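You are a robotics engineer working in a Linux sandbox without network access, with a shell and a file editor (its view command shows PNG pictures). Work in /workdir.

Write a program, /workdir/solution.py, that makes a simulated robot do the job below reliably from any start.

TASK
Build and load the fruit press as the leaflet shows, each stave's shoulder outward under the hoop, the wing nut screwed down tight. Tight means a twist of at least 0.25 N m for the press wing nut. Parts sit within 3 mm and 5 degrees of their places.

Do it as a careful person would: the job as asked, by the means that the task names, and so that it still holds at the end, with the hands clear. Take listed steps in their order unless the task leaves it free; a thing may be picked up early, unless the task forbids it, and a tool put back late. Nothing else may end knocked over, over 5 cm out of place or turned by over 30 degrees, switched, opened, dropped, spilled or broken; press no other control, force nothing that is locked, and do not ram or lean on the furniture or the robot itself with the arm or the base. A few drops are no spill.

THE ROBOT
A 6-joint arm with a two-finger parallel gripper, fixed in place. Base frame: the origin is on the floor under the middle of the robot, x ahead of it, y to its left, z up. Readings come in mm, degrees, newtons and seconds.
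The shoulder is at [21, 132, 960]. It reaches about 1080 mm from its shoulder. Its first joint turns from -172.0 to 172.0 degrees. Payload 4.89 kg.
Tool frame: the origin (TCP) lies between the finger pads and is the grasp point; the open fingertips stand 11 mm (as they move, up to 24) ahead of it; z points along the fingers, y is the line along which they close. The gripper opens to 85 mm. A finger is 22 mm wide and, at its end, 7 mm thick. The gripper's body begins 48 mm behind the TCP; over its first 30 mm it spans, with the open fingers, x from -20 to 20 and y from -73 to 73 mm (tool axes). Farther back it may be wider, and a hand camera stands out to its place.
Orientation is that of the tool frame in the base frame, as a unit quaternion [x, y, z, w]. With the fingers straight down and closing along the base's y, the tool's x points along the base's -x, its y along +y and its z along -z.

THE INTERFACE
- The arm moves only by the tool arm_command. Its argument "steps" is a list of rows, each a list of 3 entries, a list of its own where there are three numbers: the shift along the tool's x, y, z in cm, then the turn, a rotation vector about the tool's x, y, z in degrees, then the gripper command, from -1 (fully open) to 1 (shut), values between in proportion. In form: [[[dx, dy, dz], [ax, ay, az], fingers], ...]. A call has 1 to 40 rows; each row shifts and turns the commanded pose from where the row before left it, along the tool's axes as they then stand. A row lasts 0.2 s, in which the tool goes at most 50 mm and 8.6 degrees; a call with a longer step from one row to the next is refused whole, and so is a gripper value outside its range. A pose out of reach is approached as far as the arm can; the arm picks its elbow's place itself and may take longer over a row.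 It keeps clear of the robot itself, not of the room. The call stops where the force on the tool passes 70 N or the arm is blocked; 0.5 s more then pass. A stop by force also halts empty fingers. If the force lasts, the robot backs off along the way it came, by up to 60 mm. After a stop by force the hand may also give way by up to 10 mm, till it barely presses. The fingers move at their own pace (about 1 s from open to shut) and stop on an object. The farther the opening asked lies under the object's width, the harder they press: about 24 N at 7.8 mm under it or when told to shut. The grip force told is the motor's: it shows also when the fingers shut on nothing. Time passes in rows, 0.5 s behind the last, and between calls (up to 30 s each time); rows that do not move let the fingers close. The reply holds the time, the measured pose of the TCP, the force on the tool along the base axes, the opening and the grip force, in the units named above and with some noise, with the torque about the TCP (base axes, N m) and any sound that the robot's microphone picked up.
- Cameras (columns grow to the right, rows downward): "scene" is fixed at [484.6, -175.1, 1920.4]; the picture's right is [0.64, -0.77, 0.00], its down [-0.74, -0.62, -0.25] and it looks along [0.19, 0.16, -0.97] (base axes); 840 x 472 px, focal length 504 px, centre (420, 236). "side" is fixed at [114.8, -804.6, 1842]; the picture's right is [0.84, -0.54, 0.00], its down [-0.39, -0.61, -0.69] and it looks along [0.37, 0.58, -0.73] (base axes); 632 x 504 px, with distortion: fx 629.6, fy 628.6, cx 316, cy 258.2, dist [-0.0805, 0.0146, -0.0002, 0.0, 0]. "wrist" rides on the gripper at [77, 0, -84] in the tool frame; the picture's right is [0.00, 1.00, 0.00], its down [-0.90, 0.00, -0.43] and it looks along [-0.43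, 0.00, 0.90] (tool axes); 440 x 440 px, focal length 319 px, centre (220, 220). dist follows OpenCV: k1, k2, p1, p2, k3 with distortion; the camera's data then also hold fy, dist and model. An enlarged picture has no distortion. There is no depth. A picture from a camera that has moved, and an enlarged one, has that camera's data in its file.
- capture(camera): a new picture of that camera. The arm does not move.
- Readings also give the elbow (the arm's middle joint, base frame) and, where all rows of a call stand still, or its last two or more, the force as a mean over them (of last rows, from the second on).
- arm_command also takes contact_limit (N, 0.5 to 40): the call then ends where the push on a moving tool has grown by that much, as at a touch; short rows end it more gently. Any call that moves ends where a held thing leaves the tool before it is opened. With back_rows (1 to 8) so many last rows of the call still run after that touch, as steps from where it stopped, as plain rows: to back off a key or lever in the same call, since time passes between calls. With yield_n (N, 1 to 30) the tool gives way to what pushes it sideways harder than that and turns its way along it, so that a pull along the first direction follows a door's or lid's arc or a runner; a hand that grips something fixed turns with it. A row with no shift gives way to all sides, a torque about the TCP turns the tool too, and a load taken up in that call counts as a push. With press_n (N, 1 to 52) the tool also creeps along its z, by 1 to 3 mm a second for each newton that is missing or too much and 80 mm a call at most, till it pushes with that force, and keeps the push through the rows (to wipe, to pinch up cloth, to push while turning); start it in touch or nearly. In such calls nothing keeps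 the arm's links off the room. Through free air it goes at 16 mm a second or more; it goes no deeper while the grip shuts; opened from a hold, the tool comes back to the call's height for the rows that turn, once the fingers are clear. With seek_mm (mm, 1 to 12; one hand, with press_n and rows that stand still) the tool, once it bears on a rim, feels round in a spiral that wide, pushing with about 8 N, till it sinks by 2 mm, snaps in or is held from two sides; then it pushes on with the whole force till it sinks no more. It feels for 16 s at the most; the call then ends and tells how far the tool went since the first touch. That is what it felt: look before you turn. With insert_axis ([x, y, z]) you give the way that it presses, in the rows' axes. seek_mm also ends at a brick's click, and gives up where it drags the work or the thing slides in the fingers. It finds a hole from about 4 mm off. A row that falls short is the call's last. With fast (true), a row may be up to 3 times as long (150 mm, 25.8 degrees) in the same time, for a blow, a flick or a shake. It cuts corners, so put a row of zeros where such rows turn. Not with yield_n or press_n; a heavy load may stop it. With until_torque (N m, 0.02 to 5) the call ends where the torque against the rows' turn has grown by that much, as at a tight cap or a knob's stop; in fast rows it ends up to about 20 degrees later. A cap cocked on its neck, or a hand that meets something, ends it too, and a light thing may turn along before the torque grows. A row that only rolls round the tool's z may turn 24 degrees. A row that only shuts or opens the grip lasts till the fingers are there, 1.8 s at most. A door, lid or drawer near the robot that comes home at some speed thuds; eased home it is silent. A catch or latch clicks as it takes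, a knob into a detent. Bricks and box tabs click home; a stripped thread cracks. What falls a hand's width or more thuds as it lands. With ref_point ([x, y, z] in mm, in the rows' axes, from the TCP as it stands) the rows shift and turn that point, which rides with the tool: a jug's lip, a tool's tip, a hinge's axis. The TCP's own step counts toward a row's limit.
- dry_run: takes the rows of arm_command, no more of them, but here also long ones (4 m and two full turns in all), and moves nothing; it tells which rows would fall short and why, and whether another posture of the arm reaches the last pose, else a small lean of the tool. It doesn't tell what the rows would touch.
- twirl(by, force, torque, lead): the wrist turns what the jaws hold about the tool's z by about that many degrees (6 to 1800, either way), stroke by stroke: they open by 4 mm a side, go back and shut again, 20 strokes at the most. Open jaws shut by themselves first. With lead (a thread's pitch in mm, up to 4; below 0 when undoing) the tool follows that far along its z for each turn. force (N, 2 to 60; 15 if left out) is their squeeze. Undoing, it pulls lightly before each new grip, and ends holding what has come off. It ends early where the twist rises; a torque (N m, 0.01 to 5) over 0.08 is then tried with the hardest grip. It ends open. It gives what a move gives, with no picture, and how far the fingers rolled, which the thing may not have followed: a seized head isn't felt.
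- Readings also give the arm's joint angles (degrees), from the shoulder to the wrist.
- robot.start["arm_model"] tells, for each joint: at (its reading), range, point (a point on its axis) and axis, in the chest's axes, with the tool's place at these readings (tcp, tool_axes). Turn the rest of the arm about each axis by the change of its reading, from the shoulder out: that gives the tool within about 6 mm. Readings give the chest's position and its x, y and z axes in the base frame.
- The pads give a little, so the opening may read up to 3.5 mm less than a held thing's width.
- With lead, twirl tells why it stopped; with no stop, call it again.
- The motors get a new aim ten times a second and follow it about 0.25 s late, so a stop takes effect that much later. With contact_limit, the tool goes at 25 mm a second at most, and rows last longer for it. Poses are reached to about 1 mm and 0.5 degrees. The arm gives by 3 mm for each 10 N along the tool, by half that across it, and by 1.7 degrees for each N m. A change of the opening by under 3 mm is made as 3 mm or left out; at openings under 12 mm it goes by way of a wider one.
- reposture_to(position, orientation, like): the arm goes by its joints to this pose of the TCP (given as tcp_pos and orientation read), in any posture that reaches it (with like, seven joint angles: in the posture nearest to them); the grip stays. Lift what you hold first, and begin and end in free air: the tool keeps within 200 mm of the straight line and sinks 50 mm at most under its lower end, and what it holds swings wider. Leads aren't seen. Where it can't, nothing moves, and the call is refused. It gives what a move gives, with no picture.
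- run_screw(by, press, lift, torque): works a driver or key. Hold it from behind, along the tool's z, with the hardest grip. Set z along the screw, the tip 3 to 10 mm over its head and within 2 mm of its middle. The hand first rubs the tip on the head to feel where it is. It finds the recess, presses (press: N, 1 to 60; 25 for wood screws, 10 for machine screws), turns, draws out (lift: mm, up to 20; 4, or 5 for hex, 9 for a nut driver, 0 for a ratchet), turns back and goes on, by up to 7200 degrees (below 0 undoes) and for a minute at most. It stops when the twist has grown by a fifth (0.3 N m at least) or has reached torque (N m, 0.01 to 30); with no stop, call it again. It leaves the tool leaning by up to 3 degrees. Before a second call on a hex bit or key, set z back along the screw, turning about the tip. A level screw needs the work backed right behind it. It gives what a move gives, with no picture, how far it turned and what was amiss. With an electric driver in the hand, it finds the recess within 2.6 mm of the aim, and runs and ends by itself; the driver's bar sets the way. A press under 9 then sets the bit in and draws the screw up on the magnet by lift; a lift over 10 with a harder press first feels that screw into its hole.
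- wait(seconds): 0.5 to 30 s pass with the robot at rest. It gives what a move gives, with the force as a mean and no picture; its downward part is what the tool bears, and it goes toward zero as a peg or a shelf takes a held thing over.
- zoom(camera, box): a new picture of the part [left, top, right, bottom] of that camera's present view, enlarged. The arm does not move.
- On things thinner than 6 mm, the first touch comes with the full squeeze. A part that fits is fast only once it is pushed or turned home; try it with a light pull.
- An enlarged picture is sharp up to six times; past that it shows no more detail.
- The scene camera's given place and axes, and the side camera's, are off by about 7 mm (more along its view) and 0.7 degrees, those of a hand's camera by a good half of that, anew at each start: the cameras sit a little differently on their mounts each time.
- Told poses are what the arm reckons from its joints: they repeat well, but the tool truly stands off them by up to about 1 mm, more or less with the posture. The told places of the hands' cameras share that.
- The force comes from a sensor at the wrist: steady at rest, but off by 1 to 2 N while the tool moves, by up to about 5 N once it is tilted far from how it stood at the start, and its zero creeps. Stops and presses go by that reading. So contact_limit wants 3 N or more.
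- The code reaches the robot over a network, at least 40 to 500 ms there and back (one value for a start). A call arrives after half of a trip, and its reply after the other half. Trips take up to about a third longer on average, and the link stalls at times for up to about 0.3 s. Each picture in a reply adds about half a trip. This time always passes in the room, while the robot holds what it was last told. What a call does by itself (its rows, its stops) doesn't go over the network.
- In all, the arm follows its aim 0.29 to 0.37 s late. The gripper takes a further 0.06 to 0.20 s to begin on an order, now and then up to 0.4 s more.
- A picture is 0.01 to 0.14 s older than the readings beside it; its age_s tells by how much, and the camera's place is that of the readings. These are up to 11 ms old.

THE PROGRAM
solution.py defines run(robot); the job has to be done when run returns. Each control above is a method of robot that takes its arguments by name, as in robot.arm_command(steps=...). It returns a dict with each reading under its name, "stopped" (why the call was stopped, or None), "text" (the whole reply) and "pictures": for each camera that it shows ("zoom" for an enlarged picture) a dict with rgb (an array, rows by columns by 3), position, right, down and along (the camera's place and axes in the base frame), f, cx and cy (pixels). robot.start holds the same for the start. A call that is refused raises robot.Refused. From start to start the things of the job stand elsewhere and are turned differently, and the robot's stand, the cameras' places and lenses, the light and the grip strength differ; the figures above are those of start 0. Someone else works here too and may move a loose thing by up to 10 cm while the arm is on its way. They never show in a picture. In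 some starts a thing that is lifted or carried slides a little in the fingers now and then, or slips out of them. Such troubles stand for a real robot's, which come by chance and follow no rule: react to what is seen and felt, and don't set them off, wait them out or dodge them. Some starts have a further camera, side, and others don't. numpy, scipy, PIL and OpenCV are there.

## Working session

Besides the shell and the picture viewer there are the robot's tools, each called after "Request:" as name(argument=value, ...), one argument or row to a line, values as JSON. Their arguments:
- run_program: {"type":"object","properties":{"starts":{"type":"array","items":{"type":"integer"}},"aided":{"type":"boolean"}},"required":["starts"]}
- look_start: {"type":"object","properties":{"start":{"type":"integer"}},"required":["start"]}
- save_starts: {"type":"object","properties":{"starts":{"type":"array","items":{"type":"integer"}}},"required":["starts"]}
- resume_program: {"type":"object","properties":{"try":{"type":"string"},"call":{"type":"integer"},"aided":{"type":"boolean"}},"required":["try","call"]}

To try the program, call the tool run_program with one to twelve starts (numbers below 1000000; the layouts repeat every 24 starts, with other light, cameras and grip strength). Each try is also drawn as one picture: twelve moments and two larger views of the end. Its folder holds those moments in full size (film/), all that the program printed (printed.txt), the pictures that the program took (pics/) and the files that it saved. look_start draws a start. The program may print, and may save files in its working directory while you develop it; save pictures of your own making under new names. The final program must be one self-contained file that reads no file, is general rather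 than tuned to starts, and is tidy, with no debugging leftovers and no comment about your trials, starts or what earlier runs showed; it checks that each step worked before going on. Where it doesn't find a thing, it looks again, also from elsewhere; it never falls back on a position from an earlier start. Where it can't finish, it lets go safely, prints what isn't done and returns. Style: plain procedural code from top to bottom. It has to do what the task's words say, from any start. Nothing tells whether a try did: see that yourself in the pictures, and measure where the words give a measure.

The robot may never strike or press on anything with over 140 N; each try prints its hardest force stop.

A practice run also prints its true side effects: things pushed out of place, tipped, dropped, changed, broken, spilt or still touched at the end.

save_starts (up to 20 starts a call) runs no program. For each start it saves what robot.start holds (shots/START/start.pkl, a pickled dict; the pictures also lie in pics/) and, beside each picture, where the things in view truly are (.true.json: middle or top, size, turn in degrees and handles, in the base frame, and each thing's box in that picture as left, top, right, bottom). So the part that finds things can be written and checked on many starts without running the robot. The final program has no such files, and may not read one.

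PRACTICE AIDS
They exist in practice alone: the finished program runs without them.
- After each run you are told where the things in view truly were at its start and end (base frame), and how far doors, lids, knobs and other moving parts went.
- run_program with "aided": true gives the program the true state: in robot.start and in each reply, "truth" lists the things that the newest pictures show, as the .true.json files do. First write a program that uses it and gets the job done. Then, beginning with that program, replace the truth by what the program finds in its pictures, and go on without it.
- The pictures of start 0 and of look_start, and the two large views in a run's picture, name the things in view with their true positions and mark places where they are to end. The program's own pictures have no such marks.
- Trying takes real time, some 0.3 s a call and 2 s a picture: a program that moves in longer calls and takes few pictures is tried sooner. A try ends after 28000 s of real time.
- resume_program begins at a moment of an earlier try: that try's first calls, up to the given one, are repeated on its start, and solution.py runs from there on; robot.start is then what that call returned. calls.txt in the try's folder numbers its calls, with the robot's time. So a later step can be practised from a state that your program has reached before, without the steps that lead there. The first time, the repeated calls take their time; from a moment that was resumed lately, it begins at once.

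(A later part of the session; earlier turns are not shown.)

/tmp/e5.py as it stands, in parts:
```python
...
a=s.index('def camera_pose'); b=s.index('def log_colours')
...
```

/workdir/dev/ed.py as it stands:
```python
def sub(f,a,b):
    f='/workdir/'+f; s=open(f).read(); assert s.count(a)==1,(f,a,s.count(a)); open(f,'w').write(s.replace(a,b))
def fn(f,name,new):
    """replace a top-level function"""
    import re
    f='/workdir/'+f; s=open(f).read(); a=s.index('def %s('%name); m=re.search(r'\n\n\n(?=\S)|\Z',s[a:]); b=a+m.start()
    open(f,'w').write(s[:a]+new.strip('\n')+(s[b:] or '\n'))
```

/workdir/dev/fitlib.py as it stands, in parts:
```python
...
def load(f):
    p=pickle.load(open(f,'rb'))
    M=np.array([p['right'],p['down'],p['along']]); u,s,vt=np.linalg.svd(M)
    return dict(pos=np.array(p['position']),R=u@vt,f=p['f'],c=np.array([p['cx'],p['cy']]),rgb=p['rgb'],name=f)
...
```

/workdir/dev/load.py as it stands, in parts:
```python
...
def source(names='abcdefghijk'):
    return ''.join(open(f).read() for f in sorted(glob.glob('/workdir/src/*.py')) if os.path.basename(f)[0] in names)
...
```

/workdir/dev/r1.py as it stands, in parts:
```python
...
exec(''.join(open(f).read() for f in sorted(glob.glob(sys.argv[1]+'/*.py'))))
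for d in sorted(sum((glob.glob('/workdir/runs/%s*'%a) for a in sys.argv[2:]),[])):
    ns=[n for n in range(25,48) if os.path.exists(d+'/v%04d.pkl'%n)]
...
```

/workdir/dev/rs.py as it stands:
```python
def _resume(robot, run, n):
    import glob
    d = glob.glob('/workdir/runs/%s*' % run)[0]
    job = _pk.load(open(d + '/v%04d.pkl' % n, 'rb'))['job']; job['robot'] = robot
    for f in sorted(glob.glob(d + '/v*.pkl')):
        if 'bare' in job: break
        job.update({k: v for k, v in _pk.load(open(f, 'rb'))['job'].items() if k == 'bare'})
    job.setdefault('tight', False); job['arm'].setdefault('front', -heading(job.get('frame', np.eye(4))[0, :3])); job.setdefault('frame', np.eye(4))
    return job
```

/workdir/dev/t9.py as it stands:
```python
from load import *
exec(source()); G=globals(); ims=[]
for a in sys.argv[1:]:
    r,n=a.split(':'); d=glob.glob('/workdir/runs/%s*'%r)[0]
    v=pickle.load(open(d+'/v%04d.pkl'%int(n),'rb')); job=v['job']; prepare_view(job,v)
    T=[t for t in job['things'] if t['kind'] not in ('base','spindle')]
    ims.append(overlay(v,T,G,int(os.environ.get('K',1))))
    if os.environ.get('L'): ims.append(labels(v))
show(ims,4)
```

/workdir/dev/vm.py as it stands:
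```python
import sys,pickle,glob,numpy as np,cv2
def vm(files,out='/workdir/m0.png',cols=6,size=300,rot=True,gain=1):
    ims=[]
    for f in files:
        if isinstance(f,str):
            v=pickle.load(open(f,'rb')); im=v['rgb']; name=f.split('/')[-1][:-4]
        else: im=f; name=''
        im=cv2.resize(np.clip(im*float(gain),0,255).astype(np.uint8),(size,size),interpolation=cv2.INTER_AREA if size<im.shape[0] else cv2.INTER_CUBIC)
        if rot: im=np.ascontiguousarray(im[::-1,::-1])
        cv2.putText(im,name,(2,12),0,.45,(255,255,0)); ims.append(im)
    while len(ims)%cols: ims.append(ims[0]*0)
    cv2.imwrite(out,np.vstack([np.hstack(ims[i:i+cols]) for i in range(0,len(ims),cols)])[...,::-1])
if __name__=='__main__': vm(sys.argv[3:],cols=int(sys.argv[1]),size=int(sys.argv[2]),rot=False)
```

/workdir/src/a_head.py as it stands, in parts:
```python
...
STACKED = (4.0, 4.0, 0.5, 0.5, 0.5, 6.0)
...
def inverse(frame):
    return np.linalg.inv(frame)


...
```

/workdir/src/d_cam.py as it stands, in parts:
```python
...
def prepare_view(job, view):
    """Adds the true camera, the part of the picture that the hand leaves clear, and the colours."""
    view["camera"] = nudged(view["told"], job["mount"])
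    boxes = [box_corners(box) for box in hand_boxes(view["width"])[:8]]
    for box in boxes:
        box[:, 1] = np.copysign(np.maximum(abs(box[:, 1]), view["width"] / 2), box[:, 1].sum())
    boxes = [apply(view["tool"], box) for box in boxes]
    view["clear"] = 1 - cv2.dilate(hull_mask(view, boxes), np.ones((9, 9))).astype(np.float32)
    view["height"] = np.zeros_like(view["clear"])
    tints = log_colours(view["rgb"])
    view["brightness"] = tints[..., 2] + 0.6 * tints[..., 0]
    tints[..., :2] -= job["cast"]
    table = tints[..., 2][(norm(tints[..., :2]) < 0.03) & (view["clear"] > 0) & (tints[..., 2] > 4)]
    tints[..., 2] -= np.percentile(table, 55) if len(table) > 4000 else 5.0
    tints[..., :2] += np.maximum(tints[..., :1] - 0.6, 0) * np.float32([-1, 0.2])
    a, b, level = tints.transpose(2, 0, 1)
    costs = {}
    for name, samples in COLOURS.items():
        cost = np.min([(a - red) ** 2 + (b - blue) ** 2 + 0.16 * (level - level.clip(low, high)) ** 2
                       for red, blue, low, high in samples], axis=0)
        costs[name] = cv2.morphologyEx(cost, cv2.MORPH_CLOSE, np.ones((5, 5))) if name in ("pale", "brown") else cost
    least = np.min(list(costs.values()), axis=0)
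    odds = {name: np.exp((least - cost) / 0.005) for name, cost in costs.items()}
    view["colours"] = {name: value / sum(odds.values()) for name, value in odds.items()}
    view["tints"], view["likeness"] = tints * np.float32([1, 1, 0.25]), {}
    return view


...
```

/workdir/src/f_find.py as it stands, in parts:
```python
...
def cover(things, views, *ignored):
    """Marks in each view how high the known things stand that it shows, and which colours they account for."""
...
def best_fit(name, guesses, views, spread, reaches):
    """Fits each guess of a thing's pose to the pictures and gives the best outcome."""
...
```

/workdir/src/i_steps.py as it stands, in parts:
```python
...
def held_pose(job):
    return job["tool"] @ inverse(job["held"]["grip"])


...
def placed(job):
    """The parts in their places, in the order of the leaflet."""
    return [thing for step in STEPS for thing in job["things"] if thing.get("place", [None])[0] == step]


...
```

```bash
cd /workdir; for r in $(ls runs | tail -8); do echo "== $r $(tail -1 runs/$r/log.txt | cut -c1-30) $(cat runs/$r/printed.txt | tail -1)"; ./lg $r 'INJECT|left the tool' 70 | tr '\n' ';'; echo; done
```

```text
== 053_start80 #352 t795 END cpu 90 LIMIT
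#81 !! INJECT pulp bundle [2. -8. 131.] w 39.2;
== 053_start81 #955 t2622 END cpu 209 LIMIT
#124 !! INJECT board [0. 64. 149.] w 0.0;#281 !! INJECT stave [56. 76. 28.] w 10.1;#642 !! stopped in row 20: the held thing left the tool; the commanded;#757 !! stopped in row 17: the held thing left the tool; the commanded;
== 053_start82 #880 t2428 END cpu 503 Not done: the lower blocks, the upper blocks, the wing nut, tightening the nut.
#60 !! INJECT pulp bundle [-28. -26. 130.] w 0.0;#262 !! INJECT stave [-89. 29. 28.] w 0.0;#520 !! INJECT block [30. -12. 107.] w 0.0;
== 053_start83 #951 t2577 END cpu 454 LIMIT
#60 !! INJECT pulp bundle [-68. 58. 80.] w 0.0;#211 !! stopped in row 20: the held thing left the tool; the commanded;#295 !! INJECT stave [104. -24. 28.] w 0.0;#645 !! stopped in row 2: the held thing left the tool; the commanded ;#645 !! INJECT block [49. -3. 117.] w 0.0;
== 053_start84 #746 t1993 END cpu 130 The press is built and loaded, and its nut is tight.
#171 !! INJECT board [0. -6. 137.] w 0.0;#254 !! INJECT stave [55. 77. 28.] w 9.9;#510 !! INJECT block [-13. -25. 140.] w 22.4;
== 053_start85 #557 t1414 END cpu 136 Not done: the boards, the staves, the hoop, the lower blocks, the upper blocks, the wing nut, tightening the nut.
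#123 !! INJECT board [1. 76. 84.] w 0.0;
== 053_start86 #857 t2442 END cpu 142 The press is built and loaded, and its nut is tight.
#60 !! INJECT pulp bundle [71. 46. 87.] w 0.0;#377 !! INJECT hoop [23. -27. 124.] w 19.2;#388 !! stopped in row 5: the held thing left the tool; the commanded ;#650 !! INJECT block [37. -63. 125.] w 0.0;
== 053_start87 #951 t2248 END cpu 208 LIMIT
#434 !! INJECT block [6. -28. 114.] w 0.0;
```

```bash
cd /workdir; cat > lr <<'EOF'
#!/bin/bash
# lr RUN FROM [N] [WIDTH]: compact log from a call on
/workdir/lg $1 '' 260 | sed -e 's/^\[.*\]#/#/' | awk -v a=$2 '{n=substr($1,2)+0} n>=a' | grep -vE 'borne True|old True|carry True|^\[|held.*err[^S]*$|lower True|CHECK True|check_press|look_for_f' | sed -e 's/ o[0-9]* c[0-9.]*//' -e 's/inspect_press [0-9]*s \[[0-9, ]*\]/IP/' -e 's/inspect [0-9]*s \(\[[^]]*\]\) \[[0-9, ]*\]/I \1/' -e 's/; the commanded.*measured one//' -e 's/ ba[0-9]* sp0//' | cut -c1-${4:-170} | head -${3:-30}
EOF
chmod +x lr; ./lr 053_start80 75 22; echo; ./lr 053_start85 118 40
```

```text
#78 TAKE True pulp bundle [700.4 93. 742.][-92.1 -0.1 -0.] s0.72 grip [-0.3 -25. 67.3][-90. 15. 180.] w40 -> 1 w 40.0
#81 !! INJECT pulp bundle [2. -8. 131.] w 39.2
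#81 carry False 0.5s [735. -109. 980.]
#83 held pu [0. 11.1 6.1][-0. -0. 12.8] w 39.2 err [-2.2 -2.7 2.1] 8 15 SLID
#87 lower False [3. -0.4 22.9]
#90 lower False [3. -0.1 27.2]
#93 lower False [2.8 -2. 30.6]
#96 lower False [2.9 2. 35.7]
#99 lower False [4.5 -0. 40.3]
#102 lower False [1.3 0. 44.3]
#110 put_aside pulp bundle [690.3 154.1 747.6][0.3 0.1 0.5] s0.50
#119 IP [] 
#123 I [690. 154.] pu83 st96 st94 st89 st86 
#129 TAKE True pulp bundle [688.2 144.5 742.][6.3 0.1 0.] s0.84 grip [-0.3 25. 67.3][-90. -15. -180.] w40 -> 1 w 39.6
#132 borne False pu 0.40 held
#136 borne False pu 0.30 held
#140 put_aside pulp bundle [690.7 154.2 741.8][0.3 -0.1 -0.1] s0.50
#148 IP [] 
#148 CHECK False pulp bundle [1.3 -0.2 0.6][0.6 -0.9 0.] s0.50 
#157 IP ['pulp bundle [0.5 30.2 0.1][90.5 -0.1 0.] s0.49'] 
#164 TAKE True pulp bundle [761.3 -69.7 784.][90.6 0.2 -0.] s0.49 grip [-0.3 -25. 67.3][-90. 15. -180.] w40 -> 0 w 39.6
#177 I [691. 154.] pu84 st96 st95 st89 st86 

#120 TAKE True board [564. 314. 740.4][-80. 0.2 0.] s0.94 grip [-0.7 24.9 25.8][-90. -15. -180.] w43 -> 0 w 43.6
#123 !! INJECT board [1. 76. 84.] w 0.0
#123 carry False 1.4s [635. -25. 893.]
#130 I [635. -25.] st81 bo95 st85 
#138 IP [] 
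#142 I [624. 79.] bo94 st90 
#148 TAKE True board [623.5 78.5 740.4][-87. 0.1 0.] s0.95 grip [-0.7 -24.9 25.8][-90. 15. 180.] w43 -> 0 w 43.2
#149 SLIDE_OUT [-12. 0. 1.]
#161 CHECK False board [-0.2 4.3 -1.][4.9 0.5 0.1] s0.84 
#169 IP ['board [-4.2 30.8 61.9][94.9 0. -0.] s0.75'] 
#169 make_way 2s board [655.2 -69.4 844.4][94.9 -0. -0.] s0.75 True
#175 TAKE False board [655.2 -69.4 844.4][94.9 -0. -0.] s0.75 grip [-2.1 31. 23.6][-90. 0. 180.] w40 -> [574.2 125. 740.4][135. 0. 0.] w 50.1
#183 IP ['board [-4. 30.9 61.9][95. 0. -0.] s0.76'] 
#183 make_way 2s board [655.4 -69.3 844.4][95. -0. -0.] s0.76 True
#189 TAKE False board [655.4 -69.3 844.4][95. -0. -0.] s0.76 grip [-2.1 31. 23.6][-90. 0. -180.] w40 -> [574.2 125. 740.4][135. 0. 0.] w 50.1
#197 IP ['board [-4.2 30.8 61.9][95. 0. -0.] s0.72'] 
#197 make_way 1s board [655.2 -69.4 844.3][95. -0. -0.] s0.72 True
#203 TAKE False board [655.2 -69.4 844.3][95. -0. -0.] s0.72 grip [-2.1 31. 23.6][-90. 0. 180.] w40 -> [574.2 125. 740.4][135. 0. 0.] w 50.1
#211 IP ['board [-4. 30.9 61.9][94.9 0. -0.] s0.73'] 
#211 make_way 1s board [655.4 -69.3 844.4][94.9 -0. -0.] s0.73 True
#217 TAKE False board [655.4 -69.3 844.4][94.9 -0. -0.] s0.73 grip [-2.1 31. 23.6][-90. 0. 180.] w40 -> [574.2 125. 740.4][135. 0. 0.] w 50.1
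#225 IP ['board [-4. 30.9 61.9][95. 0. -0.] s0.72'] 
#225 make_way 1s board [655.4 -69.3 844.4][95. -0. -0.] s0.72 True
#231 TAKE False board [655.4 -69.3 844.4][95. -0. -0.] s0.72 grip [-2.1 31. 23.6][-90. 0. -180.] w40 -> [574.2 125. 740.4][135. 0. 0.] w 50.1
#239 IP ['board [-4.1 31. 61.9][95.1 0. -0.] s0.71'] 
#239 make_way 1s board [655.3 -69.2 844.3][95.1 -0. -0.] s0.71 True
#245 TAKE False board [655.3 -69.2 844.3][95.1 -0. -0.] s0.71 grip [-2.1 31. 23.6][-90. 0. 180.] w40 -> [574.2 125. 740.4][135. 0. 0.] w 50.1
#253 IP ['board [-4.2 30.9 61.9][95.1 0. -0.] s0.77'] 
#253 make_way 2s board [655.2 -69.3 844.4][95.1 -0. -0.] s0.77 True
#259 TAKE False board [655.2 -69.3 844.4][95.1 -0. -0.] s0.77 grip [-2.1 31. 23.6][-90. 0. -180.] w40 -> [574.2 125. 740.4][135. 0. 0.] w 50.1
#267 IP ['board [-3.9 30.8 61.9][95. 0. -0.] s0.77'] 
#267 make_way 1s board [655.5 -69.4 844.4][95. -0. -0.] s0.77 True
#273 TAKE False board [655.5 -69.4 844.4][95. -0. -0.] s0.77 grip [-2.1 31. 23.6][-90. 0. 180.] w40 -> [574.2 125. 740.4][135. 0. 0.] w 50.1
#281 IP ['board [-3.9 31. 61.9][94.9 0. -0.] s0.74'] 
#281 make_way 2s board [655.5 -69.2 844.3][94.9 -0. -0.] s0.74 False
#290 IP ['board [-4. 30.8 61.9][95. 0. -0.] s0.71'] 
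#290 make_way 1s board [655.4 -69.4 844.3][95. -0. -0.] s0.71 True
#296 TAKE False board [655.4 -69.4 844.3][95. -0. -0.] s0.71 grip [-2.1 31. 23.6][-90. 0. 180.] w40 -> [574.2 125. 740.4][135. 0. 0.] w 50.1
#304 IP ['board [-4.1 30.9 61.9][95. 0. -0.] s0.73'] 
#304 make_way 1s board [655.3 -69.3 844.3][95. -0. -0.] s0.73 True
```

```bash
cd /workdir; sed -n 170,176p runs/053_start85/calls.log | cut -c1-170; ./lg 053_start85 '#1(49|5[0-9]) ' 150; cd dev; python t9.py 053_start85:163 053_start85:165 053_start85:167 053_start85:171 053_start80:151 053_start80:153 053_start80:132 053_start80:136
```

```text
#170 arm_ {'steps': 40} t416.1 p[630.0, -78.8, 1012.9] F[-0.1, -0.2, -0.3] T[0.04, 0.01, -0.01] w50.1/0.1  
#171 arm_ {'steps': 10} t418.8 p[624.6, -74.4, 947.4] F[0.2, -0.3, -0.2] T[0.07, 0.0, 0.0] w50.1/0.1  
#172 capt {'camera': 'wrist'} tNone pNone FNone TNone wNone/None  
#173 arm_ {'steps': 5} t420.8 p[624.3, -74.3, 902.6] F[-0.6, 0.1, -0.3] T[-0.01, -0.1, 0.0] w50.1/0.2  
#174 arm_ {'steps': 8, 'contact_limit': 5} t423.1 p[624.4, -73.8, 872.6] F[-0.3, 0.2, 1.2] T[-0.03, -0.04, 0.02] w50.1/0.1 stopped in row 8: TOUCH 
#175 arm_ {'steps': 6} t425.1 p[623.9, -73.8, 952.7] F[-0.2, 0.0, -0.7] T[0.0, -0.03, -0.02] w50.1/0.1  
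#176 arm_ {'steps': 10} t427.9 p[693.3, -79.9, 1013.3] F[-0.3, -0.4, -0.1] T[0.07, -0.06, 0.0] w84.8/0.1  
#149 SLIDE_OUT [-12. 0. 1.]
#152 carry True 1.7s [685. -70. 882.]
#153 borne True bo 0.80 held
#153 held bo [-0. -0. -0.][-0. 0. -0.] w 42.0 err [-0.4 4.1 -1.3] 179 0 
#155 lower True [0.1 -0.3 0.2]Traceback (most recent call last):
  File "/workdir/dev/t9.py", line 5, in <module>
    v=pickle.load(open(d+'/v%04d.pkl'%int(n),'rb')); job=v['job']; prepare_view(job,v)
                  ~~~~^^^^^^^^^^^^^^^^^^^^^^^^^^^^
FileNotFoundError: [Errno 2] No such file or directory: '/workdir/runs/053_start85/v0171.pkl'
```

View /workdir/m0.png

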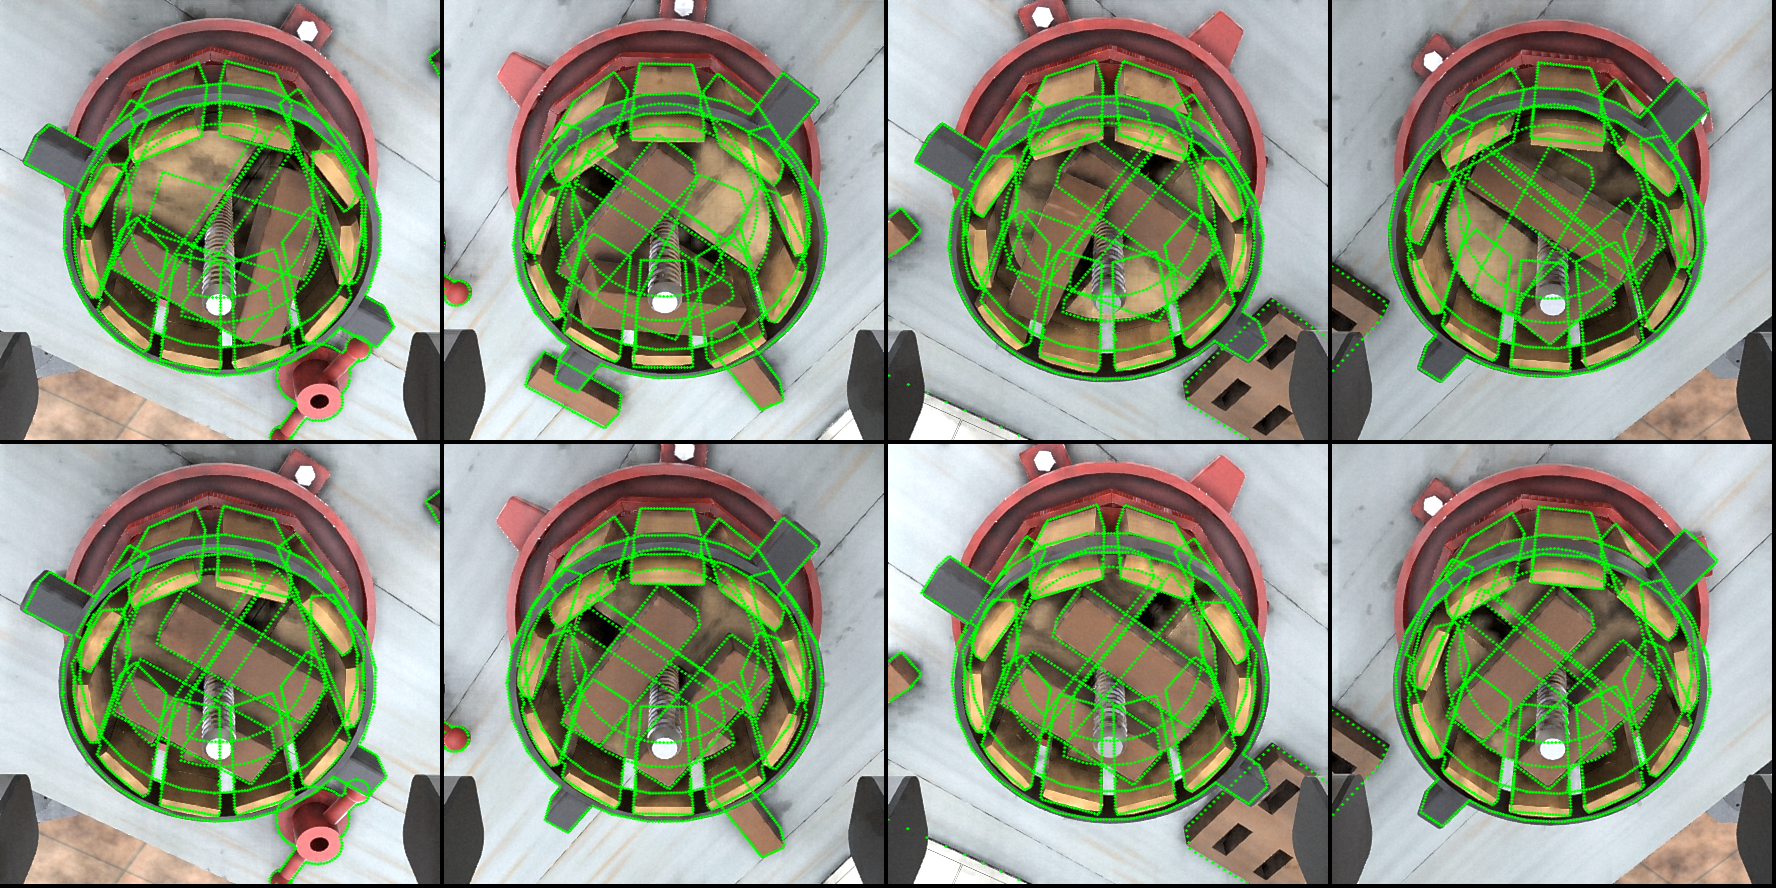

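```bash
cd /workdir/dev; rm ../m0.png; python t9.py 053_start85:163 053_start85:167 053_start85:172 053_start85:153 053_start80:151 053_start80:153 053_start80:132 053_start80:136 && echo ok
```

```text
ok
```

View /workdir/m0.png

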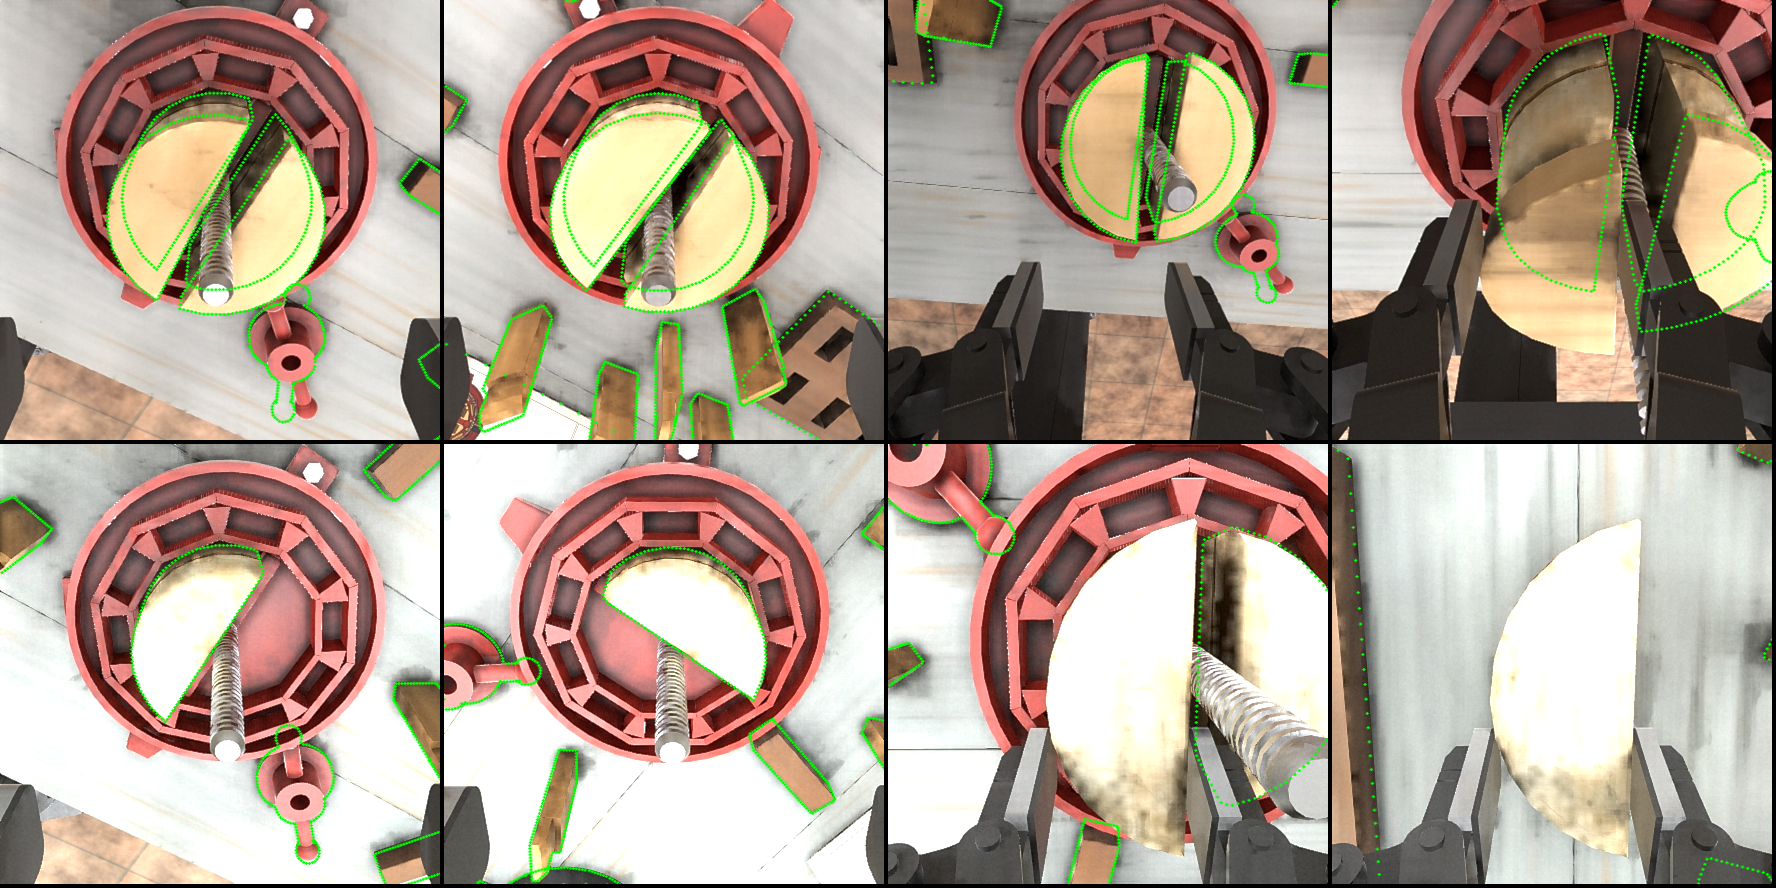

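```bash
cd /workdir; ./lg 053_start80 'calib|survey|CHECK|borne' 170 | head -24; cd dev; cat > t33.py <<'EOF'
from load import *
for d in sorted(glob.glob('/workdir/runs/04[68]*')+glob.glob('/workdir/runs/053*')+glob.glob('/workdir/runs/037*')):
    fs=sorted(glob.glob(d+'/v*.pkl'))[11:60:3]; a=[]
    for f in fs:
        im=pickle.load(open(f,'rb'))['rgb'][:300]; a.append((np.median(im[...,1]),(im.min(2)>247).mean(),(im.max(2)>250).mean()))
    print(d[-2:],'%d/%.2f/%.2f'%(np.median(a,0)[0],*np.max(a,0)[1:]),end='; ')
EOF
python t33.py; L=1 python t9.py 053_start80:34 053_start80:36 053_start80:46 053_start80:48
```

```text
#23 calibrate True base [760.8 -100.8 742.][-0. -0. -0.] s0.62 [-3. -4.4 -1.5 0.4 0. -0.1] frame -0.0
#47 survey 18s  ba62 sp0 le64 ra81 bo85 bo94 pu78 pu85 st91 st96 st89 st93 st86 st86 st97 st92 st88 st94 bl88 bl86 bl85 bl79 wi84 ho65
#53 borne True pu 0.87 pre
#57 borne True pu 0.91 grip
#60 borne True pu 0.91 held
#68 CHECK True pulp bundle [0.9 -0.1 -0.1][0.4 -0.2 0.4] s0.64 
#74 borne True pu 0.87 pre
#78 borne True pu 0.86 grip
#83 borne True pu 0.47 held
#86 borne True pu 0.54 held
#89 borne True pu 0.56 held
#92 borne True pu 0.56 held
#95 borne True pu 0.51 held
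#98 borne True pu 0.55 held
#101 borne True pu 0.57 held
#106 borne True pu 0.58 held
#119 CHECK True pulp bundle [1.2 -0.3 0.7][0.6 -0.7 -0.] s0.59 
#125 borne True pu 0.96 pre
#129 borne True pu 0.93 grip
#132 borne False pu 0.40 held
#136 borne False pu 0.30 held
#148 CHECK False pulp bundle [1.3 -0.2 0.6][0.6 -0.9 0.] s0.50 
#160 borne True pu 0.82 pre
#164 borne True pu 0.75 grip
49 126/0.00/0.00; 50 125/0.00/0.00; 51 108/0.00/0.00; 52 129/0.00/0.00; 53 97/0.00/0.00; 54 136/0.00/0.11; 55 135/0.05/0.13; 56 126/0.00/0.00; 57 117/0.00/0.03; 58 101/0.00/0.00; 59 126/0.00/0.00; 60 126/0.00/0.07; 61 107/0.00/0.00; 63 101/0.00/0.00; 72 140/0.00/0.01; 73 137/0.01/0.10; 74 152/0.12/0.18; 75 110/0.00/0.00; 76 129/0.00/0.02; 77 106/0.00/0.01; 78 122/0.00/0.03; 79 103/0.00/0.00; 80 134/0.05/0.26; 81 112/0.00/0.00; 82 113/0.00/0.02; 83 131/0.00/0.10; 84 138/0.01/0.16; 85 124/0.00/0.11; 86 110/0.00/0.02; 87 126/0.00/0.01; Traceback (most recent call last):
  File "/workdir/dev/t9.py", line 5, in <module>
    v=pickle.load(open(d+'/v%04d.pkl'%int(n),'rb')); job=v['job']; prepare_view(job,v)
                  ~~~~^^^^^^^^^^^^^^^^^^^^^^^^^^^^
FileNotFoundError: [Errno 2] No such file or directory: '/workdir/runs/053_start80/v0034.pkl'
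```

View /workdir/m0.png

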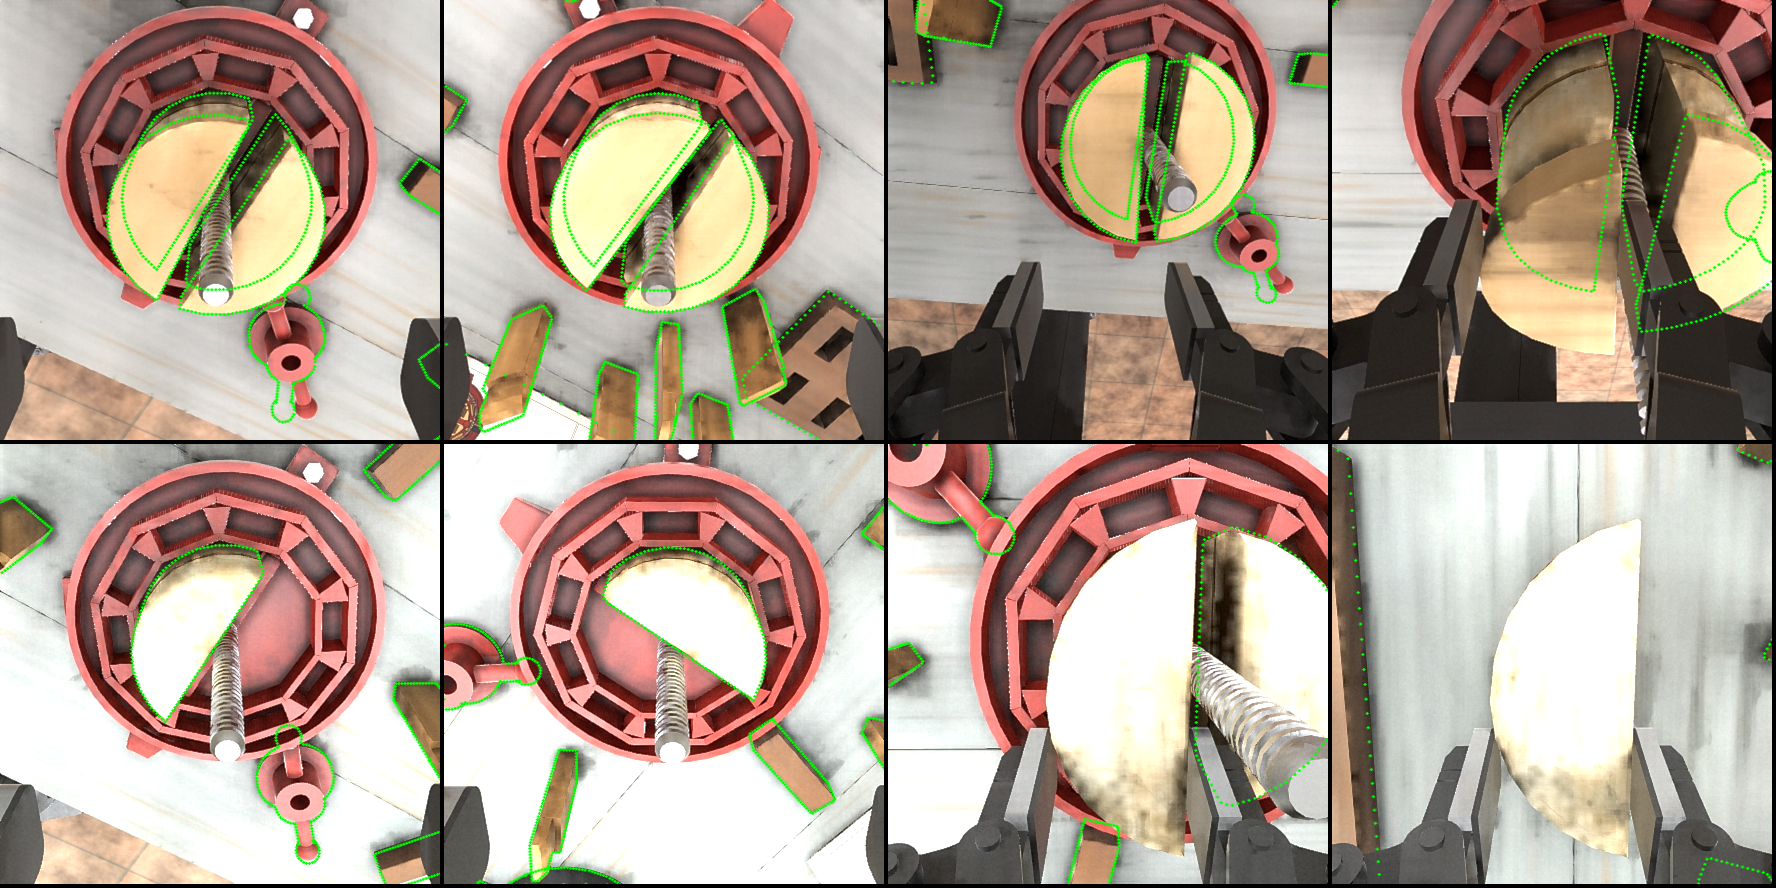

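```bash
cd /workdir/dev; cat > t33.py <<'EOF'
from load import *
for d in sorted(glob.glob('/workdir/runs/048*')+glob.glob('/workdir/runs/053*')):
    fs=sorted(glob.glob(d+'/v*.pkl')); a=[]
    for f in fs:
        im=pickle.load(open(f,'rb'))['rgb'][:300]; a.append((np.percentile(im[...,1],70),(im.min(2)>247).mean()))
    a=np.array(a); print(d[-2:],' '.join('%d'%np.median(c[:,0]) for c in np.array_split(a,len(a)//14)[:16]),'sat %.2f'%a[:,1].max())
EOF
python t33.py
```

```text
72 131 157 155 161 151 152 157 155 157 164 162 161 154 165 165 148 sat 0.00
73 146 168 165 166 165 154 161 180 175 173 177 sat 0.01
74 149 167 178 173 167 165 179 169 170 171 169 181 175 175 173 173 sat 0.18
75 100 128 128 131 125 122 128 136 136 135 sat 0.00
76 134 142 152 156 153 153 162 165 158 162 sat 0.02
77 108 116 121 117 115 113 119 128 122 133 sat 0.00
78 134 148 152 156 145 150 147 159 150 153 159 sat 0.03
79 110 117 118 125 118 113 107 113 108 117 129 124 122 126 sat 0.00
80 160 160 186 182 176 178 188 188 191 179 sat 0.06
81 115 127 137 132 134 122 121 139 139 129 125 136 133 137 143 145 sat 0.00
82 118 134 134 138 136 140 140 138 137 140 139 141 140 135 138 135 sat 0.01
83 119 148 139 145 155 153 145 158 142 147 145 143 154 151 152 149 sat 0.01
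84 139 155 168 176 159 168 165 147 152 158 161 165 163 168 168 sat 0.01
85 135 143 147 154 174 175 177 178 176 176 176 172 171 174 sat 0.00
86 129 146 141 162 153 151 140 139 159 160 157 154 167 161 153 156 sat 0.00
87 122 142 141 149 155 148 153 162 158 156 153 152 148 142 145 145 sat 0.07
```

```bash
cd /workdir; cat > /tmp/e1.py <<'EOF'
import sys; sys.path.insert(0,'dev')
from ed import *
sub('src/d_cam.py','''    view["tints"], view["likeness"] =''','''    glare = np.clip((view["rgb"][..., 1].astype(np.float32) - 240) / 10, 0, 1)
    view["colours"]["pale"] = np.maximum(view["colours"]["pale"], glare)
    view["tints"], view["likeness"] =''')
sub('src/d_cam.py','''leaves clear, and the colours."""''','''leaves clear, and the colours; glare may be pale."""''')
EOF
python /tmp/e1.py; awk 'length>120' src/*.py; cd dev; cat > t34.py <<'EOF'
from load import *
exec(source()); G=globals(); exec(open('rs.py').read().replace('_pk','pickle'))
def V(r,n):
    v=pickle.load(open(glob.glob('/workdir/runs/%s*'%r)[0]+'/v%04d.pkl'%n,'rb')); return prepare_view(v['job'],v)
r='053_start80'
for n in (83,132,136):
    job=_resume(None,r,n); v=V(r,n); t={'kind':'pulp bundle','pose':held_pose(job)}; cover(job['things'],[v]); f=best_fit(t['kind'],[t['pose']],[v],(2,2,1,1,1,3),(3,2,1)); print(n,f['score'],f['fill'])
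for ns in ((66,68),(142,144,146,148)):
    job=_resume(None,r,ns[-1]); vs=[V(r,n) for n in ns]; t=placed(job)[0]; cover(job['things'],vs,t); f=best_fit(t['kind'],[t['goal']],vs,STACKED,(4,3,2,1.5,1)); print(ns,f['score'],f['fill'],(inverse(t['goal'])@f['pose'])[:3,3])
EOF
python t34.py; cat r1.py | head -20; python r1.py /workdir/src 053_start80 048_start74 046_start55 053_start84 2>&1 | cut -c1-200; cd ..;  ./lr 053_start82 515 14; ./lr 053_start83 640 16;  ./lr 053_start87 430 30
```

```text
83 0.5299199105365374 0.9530252
132 0.9099088313603861 0.90693146
136 0.927003776187252 0.9547528
(66, 68) 0.9347754870031124 0.9245192 [ 0.4  -0.18 -0.2 ]
(142, 144, 146, 148) 0.8773868554106224 0.9639597 [ 1.24 -0.31  0.36]
# regression: first surveys.  r1.py SRC RUN...
import os; os.environ['OMP_NUM_THREADS']='1'; os.environ['OPENBLAS_NUM_THREADS']='1'
from load import *
cv2.setNumThreads(1)
exec(''.join(open(f).read() for f in sorted(glob.glob(sys.argv[1]+'/*.py'))))
for d in sorted(sum((glob.glob('/workdir/runs/%s*'%a) for a in sys.argv[2:]),[])):
    ns=[n for n in range(25,48) if os.path.exists(d+'/v%04d.pkl'%n)]
    job=pickle.load(open(d+'/v%04d.pkl'%ns[-1],'rb'))['job']
    if 'edges' in job or len(ns)!=12: continue
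    V=[prepare_view(job,pickle.load(open(d+'/v%04d.pkl'%n,'rb'))) for n in ns]; t0=time.process_time()
    middle=np.r_[job['press'][:2,3],job['table']]; low,high=middle+(-330,-750,0),middle+(460,800,190)
    map_table(job,V,low,high); look_again(job,V,low+2*UP,high,8)
    c=Counter(t['kind'] for t in job['things'])
    print(d[-11:],'%.0fs'%(time.process_time()-t0),{k:c[k]-SHAPES[k]['count'] for k in SHAPES if c[k]!=SHAPES[k]['count']},' '.join('%s%d'%(k[:2],100*min(t['score'] for t in job['things'] if t['kind']==k)) for k in c if k not in('base','spindle')),'tumbled',[t['kind'] for t in job['things'] if not stands(t)],flush=True)
046_start55 15s {} le73 ra81 bo88 pu95 st83 bl83 wi91 ho61 tumbled []
048_start74 15s {} le55 ra82 bo94 pu88 st85 bl85 wi90 ho63 tumbled []
053_start80 15s {} le64 ra81 bo85 pu89 st86 bl79 wi84 ho65 tumbled []
053_start84 14s {} le60 ra82 bo92 pu89 st78 bl85 wi89 ho66 tumbled []
#517 TAKE True block [657.9 -270.6 738.4][-41. 0.9 1.] s0.86 grip [-25.4 -0. 34.8][-180. 15. -180.] w22 -> 0 w 22.0
#520 !! INJECT block [30. -12. 107.] w 0.0
#520 carry False 1.5s [840. 12. 924.]
#527 I [840. 12.] bl70 bl83 
#535 IP ['block [21.8 -13.5 76.][68.5 0. 0.] s0.70'] 
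#544 IP ['block [21.9 -13.4 75.9][68.6 0. 0.] s0.75'] 
#544 make_way 9s block [832.6 -13.7 858.1][68.6 -0. -0.] s0.75 False
#553 IP ['block [21.7 -13.5 75.9][68.7 0. 0.] s0.70'] 
#553 make_way 9s block [832.4 -13.8 858.1][68.7 -0. -0.] s0.70 False
#562 IP ['block [21.8 -13.5 75.9][68.5 0. 0.] s0.70'] 
#562 make_way 10s block [832.5 -13.8 858.1][68.5 -0. -0.] s0.70 False
#571 IP ['block [21.8 -13.6 75.9][68.6 0. 0.] s0.72'] 
#571 make_way 9s block [832.5 -13.9 858.1][68.6 -0. -0.] s0.72 False
#580 IP ['block [22. -13.6 76.][68.6 0. 0.] s0.68'] 
#642 TAKE True block [944.6 -30.9 737.9][32.3 -0.7 -0.7] s0.94 grip [-25.4 -0. 34.8][-180. 15. -180.] w22 -> 0 w 22.1
#645 !! stopped in row 2: the held thing left the tool [808.9, -28.4, 934.0] w 0.0
#645 !! INJECT block [49. -3. 117.] w 0.0
#645 carry False 0.9s [809. -28. 934.]
#652 I [809. -28.] bl64 
#660 IP ['block [29.4 -2.7 74.3][-102.2 -0.4 0.2] s0.71'] 
#669 IP ['block [29.4 -2.8 74.5][-102.1 -0.4 0.8] s0.74'] 
#669 make_way 9s block [789.4 -2.3 856.2][-102.1 -0.4 0.7] s0.74 False
#678 IP ['block [29.4 -2.9 74.5][-102.2 -0.4 0.6] s0.74'] 
#678 make_way 9s block [789.4 -2.4 856.2][-102.2 -0.4 0.6] s0.74 False
#687 IP ['block [29.4 -2.8 74.4][-102.1 -0.2 0.7] s0.73'] 
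#687 make_way 10s block [789.4 -2.3 856.2][-102.1 -0.2 0.7] s0.73 False
#696 IP ['block [29.5 -2.8 74.1][-102.2 -0.6 1.] s0.72'] 
#696 make_way 10s block [789.5 -2.3 855.9][-102.2 -0.6 1.] s0.72 False
#705 IP ['block [29.4 -2.9 74.6][-102.1 -0.3 0.7] s0.74'] 
#705 make_way 9s block [789.4 -2.4 856.4][-102.1 -0.3 0.7] s0.74 False
#430 TAKE True block [737.2 -420.7 740.7][-57.1 0. 0.] s0.82 grip [22. 0. 35.2][180. 0. 180.] w22 -> 1 w 22.1
#434 !! INJECT block [6. -28. 114.] w 0.0
#434 carry False 1.2s [839. -77. 932.]
#441 I [839. -77.] short ['block']
#449 IP [] short ['block']
#473 survey 9s short ['block'] le81 ra72 bl86 wi89
#477 I [759. -562.] bl82 short ['block']
#483 TAKE True block [758.6 -562. 740.7][67.7 -0. 0.2] s0.83 grip [-22. 0. 35.2][-0. 0. 180.] w22 -> 1 w 22.1
#486 carry False 1.0s [832. -71. 938.]
#490 carry False 0.5s [832. -71. 938.]
#494 carry False 0.5s [832. -69. 938.]
#503 put_aside block [820. -264.6 740.5][0.4 0.1 0.3] s0.50
#511 IP [] short ['block']
#515 I [820. -265.] bl86 short ['block']
#521 TAKE True block [818.9 -264.7 740.7][0.2 -0. 0.] s0.86 grip [22. 0. 35.2][-180. 0. -180.] w22 -> 1 w 22.1
#523 carry False 0.8s [831. -71. 938.]
#527 carry False 0.5s [831. -70. 938.]
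#531 carry False 0.5s [832. -70. 938.]
#540 put_aside block [820.1 -264.9 741.1][-0.1 0.3 -0.1] s0.50
#548 IP [] short ['block']
#552 I [820. -265.] bl91 short ['block']
#558 TAKE True block [820.5 -264. 738.8][-0.3 0.3 0.1] s0.92 grip [22. -0. 35.2][-180. 0. -180.] w22 -> 1 w 22.1
#560 carry False 0.9s [832. -70. 936.]
#564 carry False 0.4s [831. -70. 936.]
#568 carry False 0.4s [832. -70. 936.]
#577 put_aside block [820. -263.8 738.4][0.2 0.3 -0.1] s0.50
#585 IP [] short ['block']
#589 I [820. -264.] bl93 short ['block']
#595 TAKE True block [820. -263.2 739.][0.4 0.2 -0.2] s0.93 grip [22. -0. 35.2][180. 0. 180.] w22 -> 1 w 22.1
#597 carry False 1.0s [831. -71. 936.]
```

```bash
cd /workdir; wc -l src/*.py; cat build.sh; cat dev/cfg.py; ls
```

```text
  147 src/a_head.py
  121 src/b_shapes.py
  129 src/c_arm.py
   81 src/d_cam.py
  131 src/e_fit.py
  319 src/f_find.py
  401 src/g_plan.py
  137 src/h_look.py
  534 src/i_steps.py
 2000 total
#!/bin/bash
cd /workdir; if [ "$1" = final ]; then cat src/*.py > solution.py; else cat src/*.py dev/tail.py $@ > solution.py; fi
python -c "import ast;ast.parse(open('solution.py').read())" && python -m pyflakes solution.py 2>/dev/null; wc -l solution.py
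RUN = None; LIMIT = 950; MOST = 3; PROB = {'pulp bundle': 0.17, 'board': 0.22, 'stave': 0.05, 'hoop': 0.35, 'block': 0.2, 'wing nut': 0.5}; RAD = {'stave': 110, 'hoop': 130}
build.sh
dev
lf
lg
lib0.py
ll
lr
m0.png
m1.png
mont.py
pics
runs
shots
solution.py
src
start0
```

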